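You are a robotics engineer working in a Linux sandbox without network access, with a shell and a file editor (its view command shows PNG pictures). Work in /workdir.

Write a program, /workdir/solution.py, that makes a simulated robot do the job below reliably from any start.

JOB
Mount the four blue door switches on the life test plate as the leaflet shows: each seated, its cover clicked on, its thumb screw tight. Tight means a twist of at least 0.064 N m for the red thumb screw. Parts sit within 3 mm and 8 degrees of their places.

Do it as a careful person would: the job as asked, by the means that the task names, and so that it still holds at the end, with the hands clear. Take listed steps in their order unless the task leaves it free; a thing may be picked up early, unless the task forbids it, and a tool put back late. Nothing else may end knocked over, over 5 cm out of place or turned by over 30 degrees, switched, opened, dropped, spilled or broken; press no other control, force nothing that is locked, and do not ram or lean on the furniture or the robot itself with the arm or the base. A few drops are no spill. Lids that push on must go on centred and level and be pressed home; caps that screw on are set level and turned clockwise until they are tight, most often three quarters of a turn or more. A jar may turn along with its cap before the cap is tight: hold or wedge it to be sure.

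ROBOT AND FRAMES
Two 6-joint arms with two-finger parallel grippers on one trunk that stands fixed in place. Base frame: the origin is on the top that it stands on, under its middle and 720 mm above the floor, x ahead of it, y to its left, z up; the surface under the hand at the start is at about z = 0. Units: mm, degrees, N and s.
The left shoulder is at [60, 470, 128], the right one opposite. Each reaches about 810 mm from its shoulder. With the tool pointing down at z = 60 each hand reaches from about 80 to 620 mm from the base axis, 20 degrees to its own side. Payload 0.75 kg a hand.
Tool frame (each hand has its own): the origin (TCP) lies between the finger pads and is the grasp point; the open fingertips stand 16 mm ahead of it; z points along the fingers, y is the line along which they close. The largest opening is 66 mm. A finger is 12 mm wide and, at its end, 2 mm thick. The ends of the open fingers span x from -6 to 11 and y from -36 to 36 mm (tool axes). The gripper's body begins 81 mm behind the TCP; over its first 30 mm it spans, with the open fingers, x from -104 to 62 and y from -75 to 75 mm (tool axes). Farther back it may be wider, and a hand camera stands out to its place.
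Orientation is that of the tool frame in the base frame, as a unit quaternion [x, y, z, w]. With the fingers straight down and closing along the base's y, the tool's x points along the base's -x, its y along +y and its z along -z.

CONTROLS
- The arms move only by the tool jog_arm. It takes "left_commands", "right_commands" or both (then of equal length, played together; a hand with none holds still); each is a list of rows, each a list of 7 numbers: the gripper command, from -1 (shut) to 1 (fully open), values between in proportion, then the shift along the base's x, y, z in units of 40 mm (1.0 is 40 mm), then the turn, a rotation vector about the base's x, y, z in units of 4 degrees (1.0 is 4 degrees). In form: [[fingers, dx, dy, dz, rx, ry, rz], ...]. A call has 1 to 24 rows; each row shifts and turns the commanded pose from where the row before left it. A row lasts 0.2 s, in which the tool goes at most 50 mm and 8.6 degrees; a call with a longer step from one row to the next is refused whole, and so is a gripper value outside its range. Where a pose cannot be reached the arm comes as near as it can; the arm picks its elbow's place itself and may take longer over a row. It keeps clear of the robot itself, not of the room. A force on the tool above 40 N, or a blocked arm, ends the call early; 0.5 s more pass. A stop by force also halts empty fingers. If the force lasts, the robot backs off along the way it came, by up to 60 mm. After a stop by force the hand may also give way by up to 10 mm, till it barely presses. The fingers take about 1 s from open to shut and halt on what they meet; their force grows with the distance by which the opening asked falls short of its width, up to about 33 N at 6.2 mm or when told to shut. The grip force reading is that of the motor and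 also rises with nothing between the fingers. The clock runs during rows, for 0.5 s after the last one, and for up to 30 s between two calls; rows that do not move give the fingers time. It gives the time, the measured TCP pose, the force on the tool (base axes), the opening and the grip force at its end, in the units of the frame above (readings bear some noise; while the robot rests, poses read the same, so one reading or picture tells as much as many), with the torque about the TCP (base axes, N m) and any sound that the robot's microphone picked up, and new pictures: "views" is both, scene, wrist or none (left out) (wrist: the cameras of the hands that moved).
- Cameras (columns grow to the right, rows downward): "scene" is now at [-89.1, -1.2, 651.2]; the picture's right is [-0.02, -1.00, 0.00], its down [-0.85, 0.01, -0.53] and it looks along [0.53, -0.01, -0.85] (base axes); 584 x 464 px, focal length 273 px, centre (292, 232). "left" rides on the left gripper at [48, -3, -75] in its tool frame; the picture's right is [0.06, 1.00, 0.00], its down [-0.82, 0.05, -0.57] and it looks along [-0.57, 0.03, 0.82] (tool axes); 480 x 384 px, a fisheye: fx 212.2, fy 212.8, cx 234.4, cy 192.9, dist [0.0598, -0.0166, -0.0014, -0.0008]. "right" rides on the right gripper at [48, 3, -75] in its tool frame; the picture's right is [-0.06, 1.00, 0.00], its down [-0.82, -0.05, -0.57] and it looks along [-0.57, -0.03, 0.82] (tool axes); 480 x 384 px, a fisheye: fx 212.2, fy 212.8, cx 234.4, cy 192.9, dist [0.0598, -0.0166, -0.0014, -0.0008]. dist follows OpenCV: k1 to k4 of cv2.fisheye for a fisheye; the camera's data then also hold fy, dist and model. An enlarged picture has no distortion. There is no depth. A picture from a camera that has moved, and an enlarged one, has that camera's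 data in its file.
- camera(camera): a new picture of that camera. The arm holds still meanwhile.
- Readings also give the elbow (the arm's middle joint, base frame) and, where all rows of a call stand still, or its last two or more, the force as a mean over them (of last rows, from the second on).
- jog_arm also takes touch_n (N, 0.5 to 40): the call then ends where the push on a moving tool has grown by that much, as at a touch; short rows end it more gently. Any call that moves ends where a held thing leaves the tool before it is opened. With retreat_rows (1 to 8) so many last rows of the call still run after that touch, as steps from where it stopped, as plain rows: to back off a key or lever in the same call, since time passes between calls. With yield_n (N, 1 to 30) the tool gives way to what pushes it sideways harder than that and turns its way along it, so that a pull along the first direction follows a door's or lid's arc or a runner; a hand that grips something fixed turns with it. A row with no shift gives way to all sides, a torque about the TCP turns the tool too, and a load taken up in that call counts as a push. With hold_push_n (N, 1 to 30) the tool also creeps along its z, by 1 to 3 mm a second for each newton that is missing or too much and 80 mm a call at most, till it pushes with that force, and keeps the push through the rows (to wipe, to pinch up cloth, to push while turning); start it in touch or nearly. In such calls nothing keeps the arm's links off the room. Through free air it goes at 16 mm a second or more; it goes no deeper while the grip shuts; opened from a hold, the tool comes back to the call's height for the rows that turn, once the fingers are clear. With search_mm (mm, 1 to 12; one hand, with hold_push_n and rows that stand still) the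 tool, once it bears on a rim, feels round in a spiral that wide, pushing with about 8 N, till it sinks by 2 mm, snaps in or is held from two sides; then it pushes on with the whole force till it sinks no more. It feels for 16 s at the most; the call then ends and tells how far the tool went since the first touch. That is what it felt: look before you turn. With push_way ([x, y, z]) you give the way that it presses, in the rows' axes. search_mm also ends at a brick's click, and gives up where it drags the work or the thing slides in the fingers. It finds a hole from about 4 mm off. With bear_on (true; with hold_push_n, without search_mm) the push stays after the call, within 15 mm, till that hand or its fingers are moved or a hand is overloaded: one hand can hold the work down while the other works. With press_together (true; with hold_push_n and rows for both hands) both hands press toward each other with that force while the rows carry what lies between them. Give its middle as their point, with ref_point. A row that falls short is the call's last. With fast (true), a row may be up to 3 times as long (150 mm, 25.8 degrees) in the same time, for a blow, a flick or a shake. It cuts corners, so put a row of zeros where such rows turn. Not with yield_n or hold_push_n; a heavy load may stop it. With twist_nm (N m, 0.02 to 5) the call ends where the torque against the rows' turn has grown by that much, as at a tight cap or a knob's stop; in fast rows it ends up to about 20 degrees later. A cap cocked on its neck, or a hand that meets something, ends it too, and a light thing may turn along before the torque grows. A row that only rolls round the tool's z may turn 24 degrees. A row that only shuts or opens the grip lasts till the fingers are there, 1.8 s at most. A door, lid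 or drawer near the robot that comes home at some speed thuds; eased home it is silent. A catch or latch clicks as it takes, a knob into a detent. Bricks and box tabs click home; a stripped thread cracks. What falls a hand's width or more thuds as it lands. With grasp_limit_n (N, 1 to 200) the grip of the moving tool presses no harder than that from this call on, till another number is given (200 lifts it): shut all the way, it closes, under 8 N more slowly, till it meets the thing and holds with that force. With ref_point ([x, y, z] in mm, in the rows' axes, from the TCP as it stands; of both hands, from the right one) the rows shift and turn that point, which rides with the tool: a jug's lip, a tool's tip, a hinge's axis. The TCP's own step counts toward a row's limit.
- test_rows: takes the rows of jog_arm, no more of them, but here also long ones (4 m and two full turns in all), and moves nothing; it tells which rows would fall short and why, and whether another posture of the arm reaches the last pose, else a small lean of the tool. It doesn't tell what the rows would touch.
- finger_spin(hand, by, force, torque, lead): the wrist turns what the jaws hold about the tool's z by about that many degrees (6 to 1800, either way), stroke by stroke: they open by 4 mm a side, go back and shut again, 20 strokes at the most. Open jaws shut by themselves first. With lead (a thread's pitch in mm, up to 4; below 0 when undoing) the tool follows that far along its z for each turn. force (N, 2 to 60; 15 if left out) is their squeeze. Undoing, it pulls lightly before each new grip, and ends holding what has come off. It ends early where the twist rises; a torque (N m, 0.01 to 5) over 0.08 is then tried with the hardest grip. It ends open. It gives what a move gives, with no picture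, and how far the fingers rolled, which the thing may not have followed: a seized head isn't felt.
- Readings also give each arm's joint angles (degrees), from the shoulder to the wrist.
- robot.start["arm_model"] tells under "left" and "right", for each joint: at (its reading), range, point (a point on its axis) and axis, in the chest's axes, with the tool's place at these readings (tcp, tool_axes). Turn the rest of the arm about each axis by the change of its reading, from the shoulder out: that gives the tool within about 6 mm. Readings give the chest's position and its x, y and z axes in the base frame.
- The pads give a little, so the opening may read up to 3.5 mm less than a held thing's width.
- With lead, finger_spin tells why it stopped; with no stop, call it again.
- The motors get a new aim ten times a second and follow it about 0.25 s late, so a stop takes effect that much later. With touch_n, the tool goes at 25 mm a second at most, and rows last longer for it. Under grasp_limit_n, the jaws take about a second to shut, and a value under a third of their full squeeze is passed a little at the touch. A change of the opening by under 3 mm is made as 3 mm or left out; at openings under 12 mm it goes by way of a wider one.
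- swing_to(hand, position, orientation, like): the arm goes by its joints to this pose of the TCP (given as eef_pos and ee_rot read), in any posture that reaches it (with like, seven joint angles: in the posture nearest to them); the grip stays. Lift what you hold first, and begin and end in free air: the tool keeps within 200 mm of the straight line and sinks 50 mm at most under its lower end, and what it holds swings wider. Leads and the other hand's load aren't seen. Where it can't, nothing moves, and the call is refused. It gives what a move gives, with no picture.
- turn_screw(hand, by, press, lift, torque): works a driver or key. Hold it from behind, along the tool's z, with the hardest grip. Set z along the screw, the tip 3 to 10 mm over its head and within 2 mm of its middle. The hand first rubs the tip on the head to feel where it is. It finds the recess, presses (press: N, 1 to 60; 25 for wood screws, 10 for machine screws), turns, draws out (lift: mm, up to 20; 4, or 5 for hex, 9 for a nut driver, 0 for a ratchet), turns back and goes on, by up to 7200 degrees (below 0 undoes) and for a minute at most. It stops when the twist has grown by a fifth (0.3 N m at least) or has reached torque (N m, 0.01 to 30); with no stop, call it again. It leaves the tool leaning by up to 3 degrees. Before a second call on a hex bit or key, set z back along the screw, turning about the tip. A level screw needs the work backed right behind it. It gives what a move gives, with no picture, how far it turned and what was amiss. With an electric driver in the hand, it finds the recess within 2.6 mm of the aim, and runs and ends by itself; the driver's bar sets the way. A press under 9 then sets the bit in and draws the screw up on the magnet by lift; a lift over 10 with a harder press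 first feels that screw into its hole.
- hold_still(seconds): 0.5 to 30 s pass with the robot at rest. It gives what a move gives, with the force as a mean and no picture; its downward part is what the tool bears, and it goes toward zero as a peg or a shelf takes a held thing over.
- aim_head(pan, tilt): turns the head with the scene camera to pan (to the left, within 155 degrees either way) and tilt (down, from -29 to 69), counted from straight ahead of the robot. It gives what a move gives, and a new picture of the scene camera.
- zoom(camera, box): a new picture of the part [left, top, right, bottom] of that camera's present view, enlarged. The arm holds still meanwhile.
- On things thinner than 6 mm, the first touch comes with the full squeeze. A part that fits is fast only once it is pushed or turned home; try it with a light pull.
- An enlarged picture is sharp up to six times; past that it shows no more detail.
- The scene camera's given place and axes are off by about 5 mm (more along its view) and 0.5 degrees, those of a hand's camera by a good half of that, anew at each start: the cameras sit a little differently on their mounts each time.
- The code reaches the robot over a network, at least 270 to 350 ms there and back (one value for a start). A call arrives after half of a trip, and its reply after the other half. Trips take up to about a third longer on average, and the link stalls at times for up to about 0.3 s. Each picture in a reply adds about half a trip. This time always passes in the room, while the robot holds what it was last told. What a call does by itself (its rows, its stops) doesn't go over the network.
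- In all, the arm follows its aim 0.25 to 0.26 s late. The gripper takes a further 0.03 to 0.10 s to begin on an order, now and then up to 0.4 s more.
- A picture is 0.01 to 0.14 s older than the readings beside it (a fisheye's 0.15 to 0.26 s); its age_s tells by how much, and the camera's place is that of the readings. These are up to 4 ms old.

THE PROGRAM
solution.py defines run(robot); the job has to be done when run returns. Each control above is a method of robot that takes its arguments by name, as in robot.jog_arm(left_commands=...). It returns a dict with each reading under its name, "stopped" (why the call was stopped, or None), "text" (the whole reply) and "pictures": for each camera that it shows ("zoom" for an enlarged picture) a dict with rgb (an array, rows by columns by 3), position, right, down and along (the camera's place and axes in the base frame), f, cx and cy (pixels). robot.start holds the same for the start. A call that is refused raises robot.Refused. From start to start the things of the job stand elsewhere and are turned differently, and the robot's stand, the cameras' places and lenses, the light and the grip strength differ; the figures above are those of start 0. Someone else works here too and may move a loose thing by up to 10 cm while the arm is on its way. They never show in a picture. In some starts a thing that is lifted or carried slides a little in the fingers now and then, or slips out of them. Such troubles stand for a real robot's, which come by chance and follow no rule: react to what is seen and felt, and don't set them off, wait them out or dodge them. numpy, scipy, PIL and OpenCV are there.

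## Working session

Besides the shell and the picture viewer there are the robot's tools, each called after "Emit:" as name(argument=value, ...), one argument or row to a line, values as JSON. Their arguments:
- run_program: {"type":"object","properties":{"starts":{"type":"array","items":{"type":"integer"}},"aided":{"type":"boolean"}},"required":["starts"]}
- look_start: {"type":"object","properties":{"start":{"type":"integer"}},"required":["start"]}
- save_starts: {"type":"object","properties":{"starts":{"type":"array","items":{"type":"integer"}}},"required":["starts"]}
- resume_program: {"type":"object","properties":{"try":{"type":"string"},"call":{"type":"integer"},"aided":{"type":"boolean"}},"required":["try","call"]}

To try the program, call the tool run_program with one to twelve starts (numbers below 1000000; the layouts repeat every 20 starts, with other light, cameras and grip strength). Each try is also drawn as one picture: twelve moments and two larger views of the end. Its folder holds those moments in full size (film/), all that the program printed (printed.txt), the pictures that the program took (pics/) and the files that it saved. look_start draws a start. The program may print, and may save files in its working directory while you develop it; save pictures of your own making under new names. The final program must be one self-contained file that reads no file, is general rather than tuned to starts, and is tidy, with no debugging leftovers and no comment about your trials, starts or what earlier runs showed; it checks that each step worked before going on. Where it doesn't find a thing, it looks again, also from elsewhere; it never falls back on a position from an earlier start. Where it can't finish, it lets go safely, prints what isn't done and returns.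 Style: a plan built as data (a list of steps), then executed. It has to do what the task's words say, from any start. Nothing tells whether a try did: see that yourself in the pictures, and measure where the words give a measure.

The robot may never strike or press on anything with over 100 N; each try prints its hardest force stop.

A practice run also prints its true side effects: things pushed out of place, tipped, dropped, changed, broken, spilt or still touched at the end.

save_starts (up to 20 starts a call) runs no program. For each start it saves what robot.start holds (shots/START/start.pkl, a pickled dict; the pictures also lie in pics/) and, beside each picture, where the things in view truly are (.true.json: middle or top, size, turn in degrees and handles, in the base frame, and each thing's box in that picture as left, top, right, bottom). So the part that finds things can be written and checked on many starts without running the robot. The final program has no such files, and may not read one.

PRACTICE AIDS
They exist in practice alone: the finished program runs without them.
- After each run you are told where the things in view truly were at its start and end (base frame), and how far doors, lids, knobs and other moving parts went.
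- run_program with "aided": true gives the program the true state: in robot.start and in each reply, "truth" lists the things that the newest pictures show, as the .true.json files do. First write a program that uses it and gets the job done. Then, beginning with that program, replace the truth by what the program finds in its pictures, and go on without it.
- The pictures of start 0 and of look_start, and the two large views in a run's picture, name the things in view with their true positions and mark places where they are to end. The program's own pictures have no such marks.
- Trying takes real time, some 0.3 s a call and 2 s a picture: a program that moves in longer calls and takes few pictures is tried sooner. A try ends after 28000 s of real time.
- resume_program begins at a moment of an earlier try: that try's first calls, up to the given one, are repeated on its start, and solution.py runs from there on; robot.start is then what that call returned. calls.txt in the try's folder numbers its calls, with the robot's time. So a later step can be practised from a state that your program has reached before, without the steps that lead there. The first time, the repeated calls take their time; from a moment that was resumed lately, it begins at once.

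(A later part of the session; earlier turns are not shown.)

```bash
cd /workdir; cut -c1-400 runs/003_start0/printed.txt; ls runs/003_start0 runs/003_start0/pics
```

```text
/workdir/runs/003_start0 ['.link', 'solution.py', 'printed.txt', 'pics'] True 2 3.13.15 (main, Aug  5 2026, 12:25:43) [GCC 15.3.0]
dict_keys(['stopped', 'text', 'clock', 'left_eef_pos', 'left_ee_rot', 'left_contact_force', 'left_moment', 'left_opening', 'left_grasp_force', 'left_joint angles', 'left_elbow', 'right_eef_pos', 'right_ee_rot', 'right_contact_force', 'right_moment', 'right_opening', 'right_grasp_force', 'right_joint angles', 'right_elbow', 'chest position', 'chest axes', 'head pan, tilt', 'truth', 'pictures', 'arm
[{'name': 'blue door switch', 'centre': [144.0, 188.0, 8.0], 'size': [45.0, 18.0, 28.0], 'yaw': -172.0, 'tilt': 29, 'foot_top_z': [-15.0, 31.0]}, {'name': 'blue door switch', 'centre': [338.0, 334.0, 14.0], 'size': [45.0, 18.0, 28.0], 'yaw': 157.0, 'tilt': 0, 'foot_top_z': [0.0, 28.0]}, {'name': 'blue door switch', 'centre': [440.0, 180.0, 8.0], 'size': [45.0, 18.0, 28.0], 'yaw': -134.0, 'tilt': 2
start 0.0 [322.1, 334.8, 287.3] [ 0.57  0.92 -0.11] [-0.1, -0.8, -0.2] [27.4, -10.5, 0.0, 90.3, -0.1, 101.4, 27.2] None
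clock: 0.9
left_eef_pos: [322.1, 334.8, 287.3]
left_ee_rot: [0.001, 1.0, 0.005, -0.008]
left_contact_force: [0.6, 1.1, 0.6]
left_mean force: [0.83, -0.42, 0.6]
left_moment: [-0.03, 0.03, -0.01]
left_opening: 66.0
left_grasp_force: 0.0
left_joint angles: [27.4, -10.5, 0.0, 90.3, -0.1, 101.4, 27.2]
left_elbow: [62.9, 468.0, 434.2]
right_eef_pos: [394.4, -469.7, 202.3]
right_ee_rot: [-0.003, 1.0, -0.001, -0.01]
right_contact_force: [-1.6, -0.1, -0.7]
right_mean force: [-1.07, -0.23, -0.36]
right_moment: [0.03, -0.05, -0.01]
right_opening: 66.0
right_grasp_force: 0.1
right_joint angles: [0.1, -3.7, 0.0, 99.3, -0.1, 85.6, -0.3]
right_elbow: [100.0, -470.0, 431.2]
left joints allow a turn about the tool's z of: [200.0, -140.0]
chest position: [-0.0, -0.0, 127.9]
chest axes: [[1.0, 0.0, 0.0], [0.0, 1.0, 0.0], [0.0, 0.0, 1.0]]
head pan, tilt: [-1.0, 57.8]
dict_keys(['stopped', 'text', 'clock', 'left_eef_pos', 'left_ee_rot', 'left_contact_force', 'left_mean force', 'left_moment', 'left_opening', 'left_grasp_force', 'left_joint angles', 'left_elbow', 'right_eef_pos', 'right_ee_rot', 'right_contact_force', 'right_mean force', 'right_moment', 'right_opening', 'right_grasp_force', 'right_joint angles', 'right_elbow', "left joints allow a turn about the 
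zero 0.9 [322.1, 334.8, 287.3] [ 0.57  0.92 -0.11] [0.6, 1.1, 0.6] [27.4, -10.5, 0.0, 90.3, -0.1, 101.4, 27.2] None
move 0,-160,-160 3.4 [320.7, 179.9, 125.0] [ 1.26  0.92 -0.23] [-1.5, 2.2, -0.7] [48.1, 9.7, 0.0, 97.6, -0.1, 74.3, 47.9] None
zero 4.5 [321.2, 179.1, 124.8] [ 1.26  0.92 -0.23] [-1.5, 1.8, -0.3] [48.1, 9.8, 0.0, 97.5, -0.1, 74.3, 47.9] None
zero 6.0 [321.3, 178.9, 124.9] [ 1.26  0.92 -0.23] [-1.1, 2.3, 0.4] [48.1, 9.8, 0.0, 97.5, -0.1, 74.2, 48.0] None
step 0 1 7.1 [321.4, 178.6, 124.8] [ 1.26  0.92 -0.23] [-1.5, 1.7, -0.2] [48.2, 9.8, 0.0, 97.4, -0.1, 74.2, 48.0] None
step 0 1 8.2 [321.5, 178.4, 125.0] [ 1.15  0.92 -0.23] [-0.9, 2.3, 1.2] [48.2, 9.8, 0.0, 97.4, -0.1, 74.2, 48.0] None
step 0 1 9.3 [321.8, 178.0, 124.2] [ 1.26  0.92 -0.23] [-1.4, 2.2, 0.1] [48.2, 10.0, 0.0, 97.2, -0.1, 74.2, 48.0] None
step 0 1 10.4 [322.6, 177.2, 124.6] [ 1.15  0.8  -0.23] [-2.2, 2.3, -1.4] [48.2, 10.1, 0.0, 97.0, -0.1, 74.2, 48.0] None
step 0 1 11.5 [322.8, 177.1, 124.8] [ 1.15  0.8  -0.23] [-2.1, 1.9, -1.4] [48.2, 10.2, 0.0, 97.0, -0.1, 74.2, 48.0] None
step 0 1 12.6 [323.0, 176.7, 125.2] [ 1.15  0.8  -0.23] [-1.0, 1.8, -0.7] [48.2, 10.2, 0.0, 96.8, -0.1, 74.3, 48.0] None
step 0 1 13.7 [324.0, 176.9, 124.8] [ 1.15  0.8  -0.11] [-2.2, 1.8, -0.4] [48.0, 10.3, 0.0, 96.8, -0.1, 74.3, 47.9] None
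step 0 1 14.8 [324.8, 177.2, 125.0] [ 1.15  0.8  -0.11] [-3.0, 2.2, -1.5] [47.9, 10.4, 0.0, 96.6, -0.1, 74.4, 47.8] None
step 0 -1 15.9 [325.0, 177.1, 124.6] [ 1.15  0.8  -0.11] [-0.5, 1.5, -0.1] [47.9, 10.5, 0.0, 96.6, -0.1, 74.4, 47.8] None
step 0 -1 17.0 [325.2, 177.0, 124.7] [ 1.15  0.8  -0.11] [-0.7, 0.2, -0.6] [47.9, 10.5, 0.0, 96.5, -0.1, 74.4, 47.8] None
step 0 -1 18.1 [325.2, 176.9, 124.8] [ 1.15  0.8  -0.11] [-1.1, 0.5, -0.5] [47.9, 10.5, 0.0, 96.5, -0.1, 74.4, 47.8] None
step 0 -1 19.1 [325.3, 176.9, 124.8] [ 1.15  0.8  -0.11] [-0.6, 0.3, 0.3] [47.9, 10.5, 0.0, 96.5, -0.1, 74.4, 47.8] None
step 0 -1 20.2 [325.2, 176.9, 124.8] [ 1.15  0.8  -0.11] [0.3, -1.0, 0.9] [47.9, 10.5, 0.0, 96.5, -0.1, 74.4, 47.8] None
step 0 -1 21.4 [325.1, 176.9, 124.7] [ 1.15  0.8  -0.11] [1.6, -1.7, 0.8] [47.9, 10.5, 0.0, 96.6, -0.1, 74.3, 47.8] None
step 0 -1 22.4 [324.6, 177.5, 123.7] [ 1.26  0.92 -0.11] [1.2, -1.8, 0.6] [47.9, 10.4, 0.0, 96.8, -0.1, 74.2, 47.8] None
step 0 -1 23.5 [323.7, 176.9, 123.5] [ 1.26  0.92 -0.11] [1.3, -2.5, 1.0] [48.1, 10.4, 0.0, 96.8, -0.1, 74.2, 47.9] None
step 1 1 24.6 [323.4, 177.0, 123.2] [ 1.26  0.92 -0.11] [1.7, -1.7, 0.7] [48.1, 10.4, 0.0, 96.9, -0.1, 74.2, 48.0] None
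step 1 1 25.6 [322.8, 177.7, 121.9] [ 1.26  1.03 -0.11] [1.6, -1.9, 0.1] [48.1, 10.4, 0.0, 97.2, -0.1, 74.0, 48.0] None
step 1 1 26.8 [322.6, 177.8, 122.4] [ 1.26  1.03 -0.11] [2.1, -2.3, -0.8] [48.1, 10.3, 0.0, 97.3, -0.1, 74.0, 48.0] None
step 1 1 27.9 [322.0, 178.5, 122.9] [ 1.26  1.03 -0.11] [1.6, -2.3, 0.0] [48.1, 10.1, 0.0, 97.4, -0.1, 74.0, 48.0] None
step 1 1 29.0 [321.4, 179.4, 122.3] [ 1.26  1.03 -0.11] [3.2, -2.1, 0.3] [48.1, 10.0, 0.0, 97.7, -0.1, 74.0, 48.0] None
step 1 1 30.1 [320.5, 180.3, 122.1] [ 1.26  1.03 -0.11] [2.0, -2.9, 0.9] [48.1, 9.8, 0.0, 98.0, -0.1, 73.9, 48.0] None
step 1 1 31.2 [320.2, 180.6, 122.0] [ 1.26  1.03 -0.11] [2.4, -2.8, 0.4] [48.1, 9.7, 0.0, 98.1, -0.1, 73.8, 47.9] None
step 1 1 32.3 [320.1, 180.9, 122.1] [ 1.26  1.03 -0.11] [0.9, -2.3, 1.1] [48.1, 9.7, 0.0, 98.2, -0.1, 73.8, 47.9] None
step 1 -1 33.4 [319.9, 181.3, 122.0] [ 1.26  1.03 -0.11] [1.7, -2.3, -0.3] [48.1, 9.6, 0.0, 98.3, -0.1, 73.7, 47.9] None
step 1 -1 34.5 [319.6, 181.6, 121.8] [ 1.37  1.15 -0.11] [0.6, -1.4, -1.1] [48.0, 9.6, 0.0, 98.4, -0.1, 73.8, 47.9] None
step 1 -1 35.5 [319.5, 181.7, 122.0] [ 1.37  1.15 -0.11] [0.4, 0.1, -0.1] [48.0, 9.6, 0.0, 98.3, -0.1, 73.9, 47.9] None
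step 1 -1 36.6 [319.6, 181.6, 122.1] [ 1.26  1.15 -0.11] [-0.5, 1.6, -1.4] [48.0, 9.5, 0.0, 98.3, -0.1, 73.9, 47.9] None
step 1 -1 37.7 [319.7, 181.5, 122.3] [ 1.26  1.03 -0.11] [-0.2, 1.1, -0.6] [48.0, 9.5, 0.0, 98.3, -0.1, 73.9, 47.9] None
step 1 -1 38.8 [320.1, 181.2, 123.3] [ 1.26  1.03 -0.11] [-1.9, 1.2, -1.1] [48.0, 9.5, 0.0, 98.1, -0.1, 73.9, 47.9] None
step 1 -1 39.9 [320.5, 180.7, 123.8] [ 1.15  0.92 -0.11] [-1.3, 2.2, -0.1] [48.1, 9.5, 0.0, 98.0, -0.1, 73.9, 47.9] None
step 1 -1 41.0 [320.8, 180.4, 124.5] [ 1.15  0.92 -0.11] [-1.5, 1.7, 0.4] [48.1, 9.5, 0.0, 97.8, -0.1, 74.1, 47.9] None
step 2 1 42.0 [320.9, 180.2, 124.7] [ 1.15  0.8  -0.11] [-1.7, 2.1, -1.0] [48.1, 9.6, 0.0, 97.8, -0.1, 74.1, 47.9] None
step 2 1 43.2 [320.7, 180.2, 125.2] [ 1.15  0.92 -0.11] [-1.9, 1.9, -1.0] [48.1, 9.6, 0.0, 97.7, -0.1, 74.3, 48.0] None
step 2 1 44.3 [320.6, 180.2, 126.3] [ 1.26  1.03 -0.11] [-1.3, 1.6, -0.3] [48.1, 9.6, 0.0, 97.5, -0.1, 74.6, 48.0] None
step 2 1 45.4 [320.5, 180.3, 126.8] [ 1.26  1.03 -0.11] [-1.1, 2.2, -0.4] [48.1, 9.6, 0.0, 97.4, -0.1, 74.8, 48.0] None
step 2 1 46.5 [320.3, 180.4, 127.2] [ 1.37  1.15 -0.11] [-1.6, 2.3, -1.2] [48.1, 9.6, 0.0, 97.3, -0.1, 75.0, 48.0] None
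step 2 1 47.6 [320.3, 180.4, 127.5] [ 1.49  1.15 -0.11] [-0.5, 1.3, -0.1] [48.1, 9.6, 0.0, 97.2, -0.1, 75.1, 48.0] None
step 2 1 48.6 [319.9, 180.6, 127.8] [ 1.49  1.26 -0.11] [-0.9, 1.1, -0.8] [48.1, 9.6, 0.0, 97.1, -0.1, 75.3, 48.0] None
step 2 1 49.8 [320.8, 179.6, 129.8] [ 1.37  1.15 -0.11] [-0.8, 2.2, -1.7] [48.1, 9.6, 0.0, 96.8, -0.1, 75.4, 48.0] None
step 2 -1 50.9 [321.0, 179.3, 130.0] [ 1.26  1.03 -0.11] [-0.2, 0.5, 0.3] [48.1, 9.6, 0.0, 96.7, -0.1, 75.4, 48.0] None
step 2 -1 52.1 [321.1, 178.7, 130.2] [ 1.15  0.92 -0.11] [0.4, 0.3, -0.4] [48.2, 9.6, 0.0, 96.7, -0.1, 75.3, 48.0] None
step 2 -1 53.2 [321.5, 178.2, 130.2] [ 1.15  0.8  -0.11] [0.0, 0.1, -0.3] [48.2, 9.6, 0.0, 96.7, -0.1, 75.1, 48.0] None
step 2 -1 54.3 [322.1, 177.7, 130.2] [ 1.03  0.69 -0.11] [-0.1, 1.0, -0.8] [48.2, 9.6, 0.0, 96.7, -0.1, 74.9, 48.0] None
step 2 -1 55.4 [322.5, 177.2, 130.2] [ 0.8   0.57 -0.11] [0.6, 0.3, 1.1] [48.2, 9.6, 0.0, 96.7, -0.1, 74.7, 48.0] None
step 2 -1 56.4 [322.8, 176.7, 129.9] [ 0.69  0.46 -0.11] [1.2, 0.0, 0.8] [48.2, 9.6, 0.0, 96.7, -0.1, 74.5, 48.0] None
step 2 -1 57.5 [322.8, 176.7, 129.4] [ 0.69  0.46 -0.11] [0.6, -1.3, 0.9] [48.2, 9.6, 0.0, 96.8, -0.1, 74.4, 48.0] None
step 2 -1 58.6 [323.0, 176.4, 129.3] [ 0.46  0.34 -0.23] [0.8, -0.2, 0.9] [48.2, 9.6, 0.0, 96.8, -0.1, 74.2, 48.0] None
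real 66.34445929527283
taken {'position': array([275.6, 173.3, 205.3]), 'right': array([-0.0557,  0.9984,  0.0098]), 'down': array([0.8198, 0.04  , 0.5713]), 'along': array([ 0.57  ,  0.0398, -0.8207]), 'f': 212.2, 'cx': 234.4, 'cy': 192.9, 'fy': 212.8, 'dist': array([ 0.0598, -0.0166, -0.0014, -0.0008]), 'model': 'fisheye', 'age_s': 0.155}
real 1.5326461791992188
2.54 times; it has an f, cx and cy of its own {'position': array([275.5, 173.3, 205.2]), 'right': array([-0.0557,  0.9984,  0.01  ]), 'down': array([0.8199, 0.0399, 0.5711]), 'along': array([ 0.5698,  0.04  , -0.8208]), 'f': 538.5, 'cx': 221.3, 'cy': 446.1, 'age_s': 0.161}
real 1.3692429065704346
0.53 times; it has an f, cx and cy of its own {'position': array([275.5, 173.3, 205.1]), 'right': array([-0.0556,  0.9984,  0.0103]), 'down': array([0.82  , 0.0397, 0.5709]), 'along': array([ 0.5697,  0.0402, -0.8209]), 'f': 111.9, 'cx': 239.8, 'cy': 239.8, 'age_s': 0.159}
1.24 times; it has an f, cx and cy of its own {'position': array([275.4, 173.3, 205. ]), 'right': array([-0.0556,  0.9984,  0.0105]), 'down': array([0.8202, 0.0396, 0.5708]), 'along': array([ 0.5695,  0.0404, -0.821 ]), 'f': 263.7, 'cx': 565.5, 'cy': 565.5, 'age_s': 0.175}
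1.30 times; it has an f, cx and cy of its own {'position': array([275.4, 173.4, 204.9]), 'right': array([-0.0556,  0.9984,  0.0107]), 'down': array([0.8203, 0.0395, 0.5706]), 'along': array([ 0.5693,  0.0405, -0.8211]), 'f': 276.9, 'cx': 593.7, 'cy': 593.7, 'age_s': 0.183}
[{'name': 'blue door switch', 'centre': [144.0, 188.0, 8.0], 'size': [45.0, 18.0, 28.0], 'yaw': -172.0, 'tilt': 29, 'foot_top_z': [-15.0, 31.0]}, {'name': 'blue door switch', 'centre': [338.0, 334.0, 14.0], 'size': [45.0, 18.0, 28.0], 'yaw': 157.0, 'tilt': 0, 'foot_top_z': [0.0, 28.0]}, {'name': 'blue door switch', 'centre': [440.0, 180.0, 8.0], 'size': [45.0, 18.0, 28.0], 'yaw': -134.0, 'tilt': 2
{'stopped': None, 'text': 'left hand would fall short: row 1 (row 1: the arm is stretched; short by 111.0 mm and 0.0 degrees; no clear posture reaches the last pose from here)', 'left hand would fall short': 'row 1 (row 1: the arm is stretched; short by 111.0 mm and 0.0 degrees; no clear posture reaches the last pose from here)', 'truth': [{'name': 'blue door switch', 'centre': [144.0, 188.0, 8.0]
runs/003_start0:
calls.txt
film
film.png
pics
printed.txt
solution.py

runs/003_start0/pics:
000_left.json
000_left.png
000_right.json
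000_right.png
000_scene.json
000_scene.png
063_left.json
063_left.png
064_zoom.json
064_zoom.png
065_zoom.json
065_zoom.png
066_zoom.json
066_zoom.png
068_zoom.json
068_zoom.png
```

```bash
cd /workdir; cat > mont.py <<'E'
import cv2,sys,numpy as np
def montage(ims,cols,out,scale=1.0):
    h=max(i.shape[0] for i in ims); w=max(i.shape[1] for i in ims)
    rows=(len(ims)+cols-1)//cols
    M=np.zeros((rows*h,cols*w,3),np.uint8)
    for k,i in enumerate(ims):
        M[k//cols*h:k//cols*h+i.shape[0],k%cols*w:k%cols*w+i.shape[1]]=i
    if scale!=1: M=cv2.resize(M,None,fx=scale,fy=scale,interpolation=cv2.INTER_CUBIC if scale>1 else cv2.INTER_AREA)
    cv2.imwrite(out,M)
if __name__=='__main__':
    out,cols,scale=sys.argv[1],int(sys.argv[2]),float(sys.argv[3])
    ims=[]
    for f in sys.argv[4:]:
        i=cv2.imread(f); cv2.putText(i,f.split('/')[-1][:-4],(3,14),0,0.5,(0,0,0),3); cv2.putText(i,f.split('/')[-1][:-4],(3,14),0,0.5,(0,255,255),1); ims.append(i)
    print([i.shape[:2] for i in ims])
    montage(ims,cols,out,scale)
E
python3 mont.py pics/a.png 3 1 runs/003_start0/pics/06*.png
```

```text
[(384, 480), (480, 480), (480, 480), (480, 480), (480, 480)]
```

View /workdir/pics/a.png

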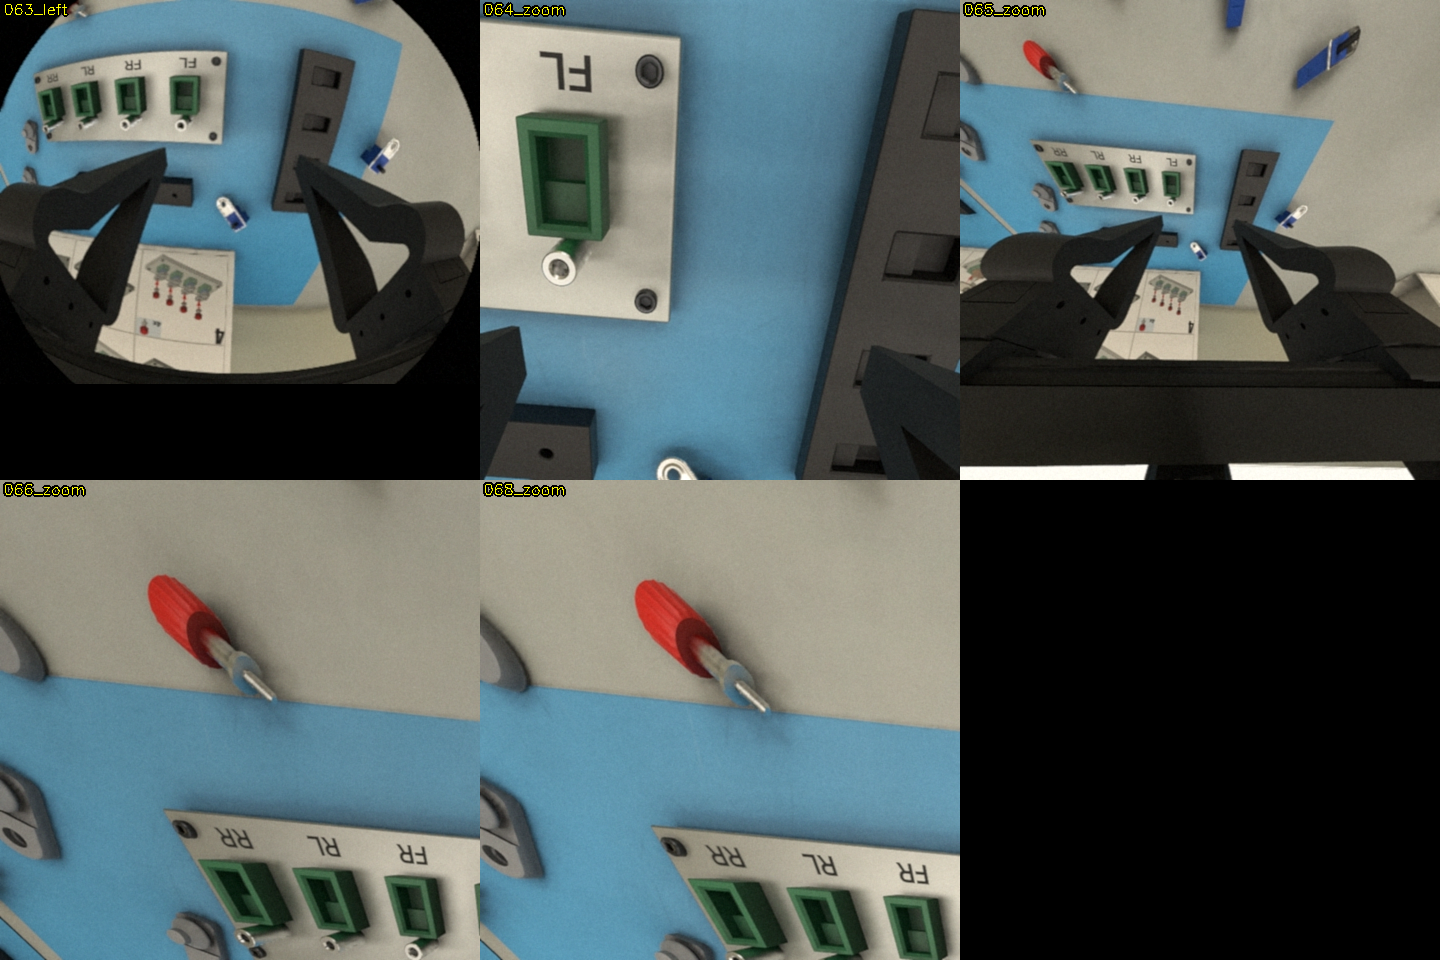

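```bash
mkdir -p /workdir/dev; cd /workdir; cat > dev/base.py <<'E'
import numpy as np, pickle, cv2
from scipy.spatial.transform import Rotation as Rot
D=np.pi/180
def rv(v): return Rot.from_rotvec(np.asarray(v,float),degrees=True).as_matrix()
def rx(a): return rv([a,0,0])
def ry(a): return rv([0,a,0])
def rz(a): return rv([0,0,a])
def logR(R): return Rot.from_matrix(R).as_rotvec(degrees=True)
def pose(R=np.eye(3),p=(0,0,0)):
    T=np.eye(4); T[:3,:3]=R; T[:3,3]=p; return T
inv=np.linalg.inv
DOWN=ry(180)
def reading(r,s): return pose(Rot.from_quat(r[s+'_ee_rot']).as_matrix(),r[s+'_eef_pos'])
class Kin:
    def __init__(s,side):
        s.s=1 if side=='right' else -1
        s.sh=np.array([60,-470*s.s,128.]); s.L=(305.94,300.,199.7); s.off=11.31
    def fk(s,q):
        a=rz(s.s*q[0]); e=s.sh+a@ry(q[1]+s.off)@[0,0,s.L[0]]
        b=a@ry(q[1]+q[2]); w=e+b@[0,0,s.L[1]]
        R=b@rz(s.s*q[3])@ry(q[4])@rz(s.s*q[5])
        return pose(R,w+R@[0,0,s.L[2]])
    def ik(s,T,like=None):
        w=T[:3,3]-T[:3,2]*s.L[2]-s.sh
        az=np.degrees(np.arctan2(w[1],w[0])); r=np.hypot(w[0],w[1]); d=np.linalg.norm(w)
        c=(d*d-s.L[0]**2-s.L[1]**2)/(2*s.L[0]*s.L[1])
        if abs(c)>1: return None
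        e=np.arccos(c)
        u=np.degrees(np.arctan2(r,w[2])-np.arctan2(s.L[1]*np.sin(e),s.L[0]+s.L[1]*c))
        q2=u-s.off; q3=np.degrees(e)+s.off
        M=(rz(az)@ry(q2+q3)).T@T[:3,:3]
        q5=np.degrees(np.arccos(np.clip(M[2,2],-1,1))); q4=np.degrees(np.arctan2(M[1,2],M[0,2])); q6=np.degrees(np.arctan2(M[2,1],-M[2,0]))
        return np.array([s.s*az,q2,q3,s.s*q4,q5,s.s*q6])
    def jac(s,q):
        T=s.fk(q); J=np.zeros((6,6))
        for i in range(6):
            d=np.array(q,float); d[i]+=1e-3; U=s.fk(d)
            J[:3,i]=(U[:3,3]-T[:3,3])/1e-3/D/1000; J[3:,i]=logR(U[:3,:3]@T[:3,:3].T)/1e-3
        return J
def qof(r,s): return np.array(r[s+'_joint angles'])[[0,1,3,4,5,6]]
class Arm:
    def __init__(s,robot,side,log):
        s.robot,s.side,s.log=robot,side,log; s.k=Kin(side); s.r=robot.start; s.cmd=reading(s.r,side); s.g=1.
    @property
    def T(s): return reading(s.r,s.side)
    def rows(s,Ts,**kw):
        rows=[]; c=s.cmd
        for T in Ts:
            rows.append([s.g,*((T[:3,3]-c[:3,3])/40),*(logR(T[:3,:3]@c[:3,:3].T)/4)]); c=T
        for i in range(0,len(rows),24):
            s.r=s.robot.jog_arm(**{s.side+'_commands':[[float(x) for x in r] for r in rows[i:i+24]]},**kw)
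        s.cmd=c
        s.log.append(dict(side=s.side,cmd=c,rows=rows,r={k:v for k,v in s.r.items() if k!='pictures'}))
        if s.r['stopped']: print('STOPPED',s.r['stopped'])
        return s.r
    def line(s,T,mm=30,deg=8,a=None):
        a=s.cmd if a is None else a; d=T[:3,3]-a[:3,3]; w=logR(T[:3,:3]@a[:3,:3].T)
        n=int(max(np.linalg.norm(d)/mm,np.linalg.norm(w)/deg))+1
        return [pose(rv(w*t)@a[:3,:3],a[:3,3]+d*t) for t in np.arange(1,n+1)/n]
    def go(s,T,mm=30,deg=8,hold=0,**kw): return s.rows(s.line(T,mm,deg)+[T]*hold,**kw)
    def grip(s,mm,n=1,**kw):
        s.g=float(np.clip(mm/33-1,-1,1)); return s.rows([s.cmd]*n,**kw)
    def zoom(s,box,name=None):
        r=s.robot.zoom(camera=s.side,box=[int(b) for b in box]); s.r=r
        p=dict(r['pictures']['zoom']); p['T']=s.T; p['name']=name; p['side']=s.side; p['opening']=r[s.side+'_opening']; p['truth']=r.get('truth')
        s.log.append(dict(pic=p)); return p
def save(log,name='log.pkl'): pickle.dump(log,open(name,'wb'))
E
cat > solution.py <<'E'
import sys; sys.path.insert(0,'/workdir/dev')
from base import *
def run(robot):
    log=[]; L=Arm(robot,'left',log); rng=np.random.default_rng(0)
    def look(p,yaw,tilt,name,d=25,h=45):
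        R=rz(yaw)@DOWN@ry(tilt)
        L.go(pose(R,np.array(p)+[0,0,70]-R[:,2]*d))
        L.go(pose(R,np.array(p)-R[:,2]*d),hold=3)
        L.zoom([235-h,160-h,235+h,160+h],name)
        L.go(pose(R,np.array(p)+[0,0,70]-R[:,2]*d))
    for yaw in (0,-90,-160,70): look([338,334,25],yaw,0,'sw',d=35)
    for yaw,t in ((67,25),(-113,25),(-23,25)): look([338,334,22],yaw,t,'sw',d=45)
    for yaw,t in ((-148+180,25),(-58,20),(122,0)): look([181,288,15],yaw,t,'swt',d=45)
    for yaw,t in ((0,0),(-107,0),(-17,20),(73,15)): look([141,76,10],yaw,t,'screw',d=35)
    for yaw,t in ((0,0),(-90,0),(-170,0),(90,0)): look([335,125,30],yaw,t,'socket',d=40)
    L.go(pose(DOWN,[330,130,130]))
    for k in range(30):
        T=pose(rv(rng.normal(size=3)*3)@DOWN,np.array([330,130,130])+rng.normal(size=3)*12)
        L.go(T,hold=2)
    L.go(pose(DOWN,[330,330,200]))
    R=Arm(robot,'right',log); L=R
    R.go(pose(DOWN,[250,-200,200]))
    for yaw,t in ((0,0),(131,0),(-49,25),(41,20),(-139,10)): look([199,-109,10],yaw,t,'cover',d=40)
    save(log)
E
```

```text
(no output)
```

Emit:
run_program(
  starts=[0],
)

```text
start 0: the program crashed; ended at 5 s after 3 calls; force stops 0; side effects: none; picture: runs/004_start0/film.png
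truly, at the start (base frame, mm): blue door switch middle [144.0, 188.0, 8.0], turned -172.0 degrees; blue door switch middle [338.0, 334.0, 14.0], turned 157.0 degrees; blue door switch middle [440.0, 180.0, 8.0], turned -134.0 degrees; blue door switch middle [181.0, 288.0, 8.0], turned 122.0 degrees; grey switch cover middle [349.0, -103.0, 8.0], turned -22.0 degrees; red thumb screw middle [464.0, -62.0, 10.0], turned 23.0 degrees; grey switch cover middle [199.0, -109.0, 8.0], turned 41.0 degrees; red thumb screw middle [313.0, -226.0, 10.0], turned -30.0 degrees; grey switch cover middle [422.0, -143.0, 8.0], turned -11.0 degrees; red thumb screw middle [141.0, 76.0, 10.0], turned -107.0 degrees; grey switch cover middle [276.0, -162.0, 8.0], turned -32.0 degrees; red thumb screw middle [209.0, 10.0, 10.0], turned 51.0 degrees; black rubber boot middle [388.0, -570.0, 11.0], turned -90.0 degrees; leaflet middle [587.0, -470.0, 133.0], turned -90.0 degrees; coil spring middle [373.0, -319.0, 23.0], turned -90.0 degrees; brown switch housing middle [290.0, -568.0, 18.0], turned -78.0 degrees
truly, at the end (base frame, mm): blue door switch middle [144.0, 188.0, 8.0], turned -172.0 degrees; blue door switch middle [338.0, 334.0, 14.0], turned 157.0 degrees; blue door switch middle [440.0, 180.0, 8.0], turned -134.0 degrees; blue door switch middle [181.0, 288.0, 8.0], turned 122.0 degrees; grey switch cover middle [349.0, -103.0, 8.0], turned -22.0 degrees; red thumb screw middle [464.0, -62.0, 10.0], turned 23.0 degrees; grey switch cover middle [199.0, -109.0, 8.0], turned 41.0 degrees; red thumb screw middle [313.0, -226.0, 10.0], turned -30.0 degrees; grey switch cover middle [422.0, -143.0, 8.0], turned -11.0 degrees; red thumb screw middle [141.0, 76.0,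 10.0], turned -107.0 degrees; grey switch cover middle [276.0, -162.0, 8.0], turned -32.0 degrees; red thumb screw middle [209.0, 10.0, 10.0], turned 51.0 degrees; switch plunger middle [351.0, 329.0, 34.0], slid to 0.0 (shut 0.0, open 8.0); switch carrier middle [343.0, 250.0, 8.0], turned -90.0 degrees; switch plunger middle [182.0, 286.0, 32.0], slid to 0.0 (shut 0.0, open 8.0); black rubber boot middle [388.0, -570.0, 11.0], turned -90.0 degrees
truly, parts that move: switch plunger slides from 0 (shut) to 8 (open) mm: 0 at the start, 0 to 0 on the way, 0 at the end
Traceback (most recent call last):
  File "solution.py", line 11, in run
    for yaw in (0,-90,-160,70): look([338,334,25],yaw,0,'sw',d=35)
                                ~~~~^^^^^^^^^^^^^^^^^^^^^^^^^^^^^^
  File "solution.py", line 9, in look
    L.zoom([235-h,160-h,235+h,160+h],name)
    ~~~~~~^^^^^^^^^^^^^^^^^^^^^^^^^^^^^^^^
  File "/workdir/dev/base.py", line 65, in zoom
    p=dict(r['pictures']['zoom']); p['T']=s.T; p['name']=name; p['side']=s.side; p['opening']=r[s.side+'_opening']; p['truth']=r.get('truth')
                                          ^^^
  File "/workdir/dev/base.py", line 45, in T
    def T(s): return reading(s.r,s.side)
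                     ~~~~~~~^^^^^^^^^^^^
  File "/workdir/dev/base.py", line 13, in reading
    def reading(r,s): return pose(Rot.from_quat(r[s+'_ee_rot']).as_matrix(),r[s+'_eef_pos'])
                                                ~^^^^^^^^^^^^^
KeyError: 'left_ee_rot'
```

```bash
cd /workdir; sed -i 's/box=\[int(b) for b in box\]); s.r=r/box=[int(b) for b in box])/; s/p\[.opening.\]=r\[/p["opening"]=s.r[/' dev/base.py; grep -n "def zoom" -A3 dev/base.py
```

```text
63:    def zoom(s,box,name=None):
64-        r=s.robot.zoom(camera=s.side,box=[int(b) for b in box])
65-        p=dict(r['pictures']['zoom']); p['T']=s.T; p['name']=name; p['side']=s.side; p["opening"]=s.r[s.side+'_opening']; p['truth']=r.get('truth')
66-        s.log.append(dict(pic=p)); return p
```

Emit:
run_program(
  starts=[0],
)

```text
start 0: the program ran to its end; ended at 213 s after 125 calls; force stops 0; side effects: none; picture: runs/005_start0/film.png
truly, at the start (base frame, mm): blue door switch middle [144.0, 188.0, 8.0], turned -172.0 degrees; blue door switch middle [338.0, 334.0, 14.0], turned 157.0 degrees; blue door switch middle [440.0, 180.0, 8.0], turned -134.0 degrees; blue door switch middle [181.0, 288.0, 8.0], turned 122.0 degrees; grey switch cover middle [349.0, -103.0, 8.0], turned -22.0 degrees; red thumb screw middle [464.0, -62.0, 10.0], turned 23.0 degrees; grey switch cover middle [199.0, -109.0, 8.0], turned 41.0 degrees; red thumb screw middle [313.0, -226.0, 10.0], turned -30.0 degrees; grey switch cover middle [422.0, -143.0, 8.0], turned -11.0 degrees; red thumb screw middle [141.0, 76.0, 10.0], turned -107.0 degrees; grey switch cover middle [276.0, -162.0, 8.0], turned -32.0 degrees; red thumb screw middle [209.0, 10.0, 10.0], turned 51.0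 degrees; black rubber boot middle [388.0, -570.0, 11.0], turned -90.0 degrees; leaflet middle [587.0, -470.0, 133.0], turned -90.0 degrees; coil spring middle [373.0, -319.0, 23.0], turned -90.0 degrees; brown switch housing middle [290.0, -568.0, 18.0], turned -78.0 degrees
truly, at the end (base frame, mm): blue door switch middle [144.0, 188.0, 8.0], turned -172.0 degrees; blue door switch middle [374.0, 431.0, 8.0], turned 126.0 degrees; blue door switch middle [440.0, 180.0, 8.0], turned -134.0 degrees; blue door switch middle [181.0, 288.0, 8.0], turned 122.0 degrees; grey switch cover middle [349.0, -103.0, 8.0], turned -22.0 degrees; red thumb screw middle [464.0, -62.0, 10.0], turned 23.0 degrees; grey switch cover middle [199.0, -109.0, 8.0], turned 41.0 degrees; red thumb screw middle [313.0, -226.0, 10.0], turned -30.0 degrees; grey switch cover middle [422.0, -143.0, 8.0], turned -11.0 degrees; red thumb screw middle [141.0, 76.0, 10.0], turned -107.0 degrees; grey switch cover middle [276.0, -162.0, 8.0], turned -32.0 degrees; red thumb screw middle [209.0, 10.0, 10.0], turned 51.0 degrees; boot tip middle [189.0, -118.0, 18.0], slid to 0.0 (shut 0.0, open 4.0); boot tip middle [264.0, -155.0, 18.0], slid to 0.0 (shut 0.0, open 4.0); boot tip middle [337.0, -98.0, 18.0], slid to 0.0 (shut 0.0, open 4.0); boot tip middle [409.0, -140.0, 18.0], slid to 0.0 (shut 0.0, open 4.0)
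truly, parts that move: switch plunger slides from 0 (shut) to 8 (open) mm: 0 at the start, 0 to 0 on the way, 0 at the end; boot tip slides from 0 (shut) to 4 (open) mm: 0 at the start, 0 to 0 on the way, 0 at the end
```

```bash
cd /workdir; ls runs/005_start0/pics/*zoom.png | wc -l; python3 mont.py pics/a.png 4 0.85 $(ls runs/005_start0/pics/*zoom.png | head -12);  python3 mont.py pics/b.png 4 0.85 $(ls runs/005_start0/pics/*zoom.png | tail -11)
```

```text
23
[(480, 480), (480, 480), (480, 480), (480, 480), (480, 480), (480, 480), (480, 480), (480, 480), (480, 480), (480, 480), (480, 480), (480, 480)]
[(480, 480), (480, 480), (480, 480), (480, 480), (480, 480), (480, 480), (480, 480), (480, 480), (480, 480), (480, 480), (480, 480)]
```

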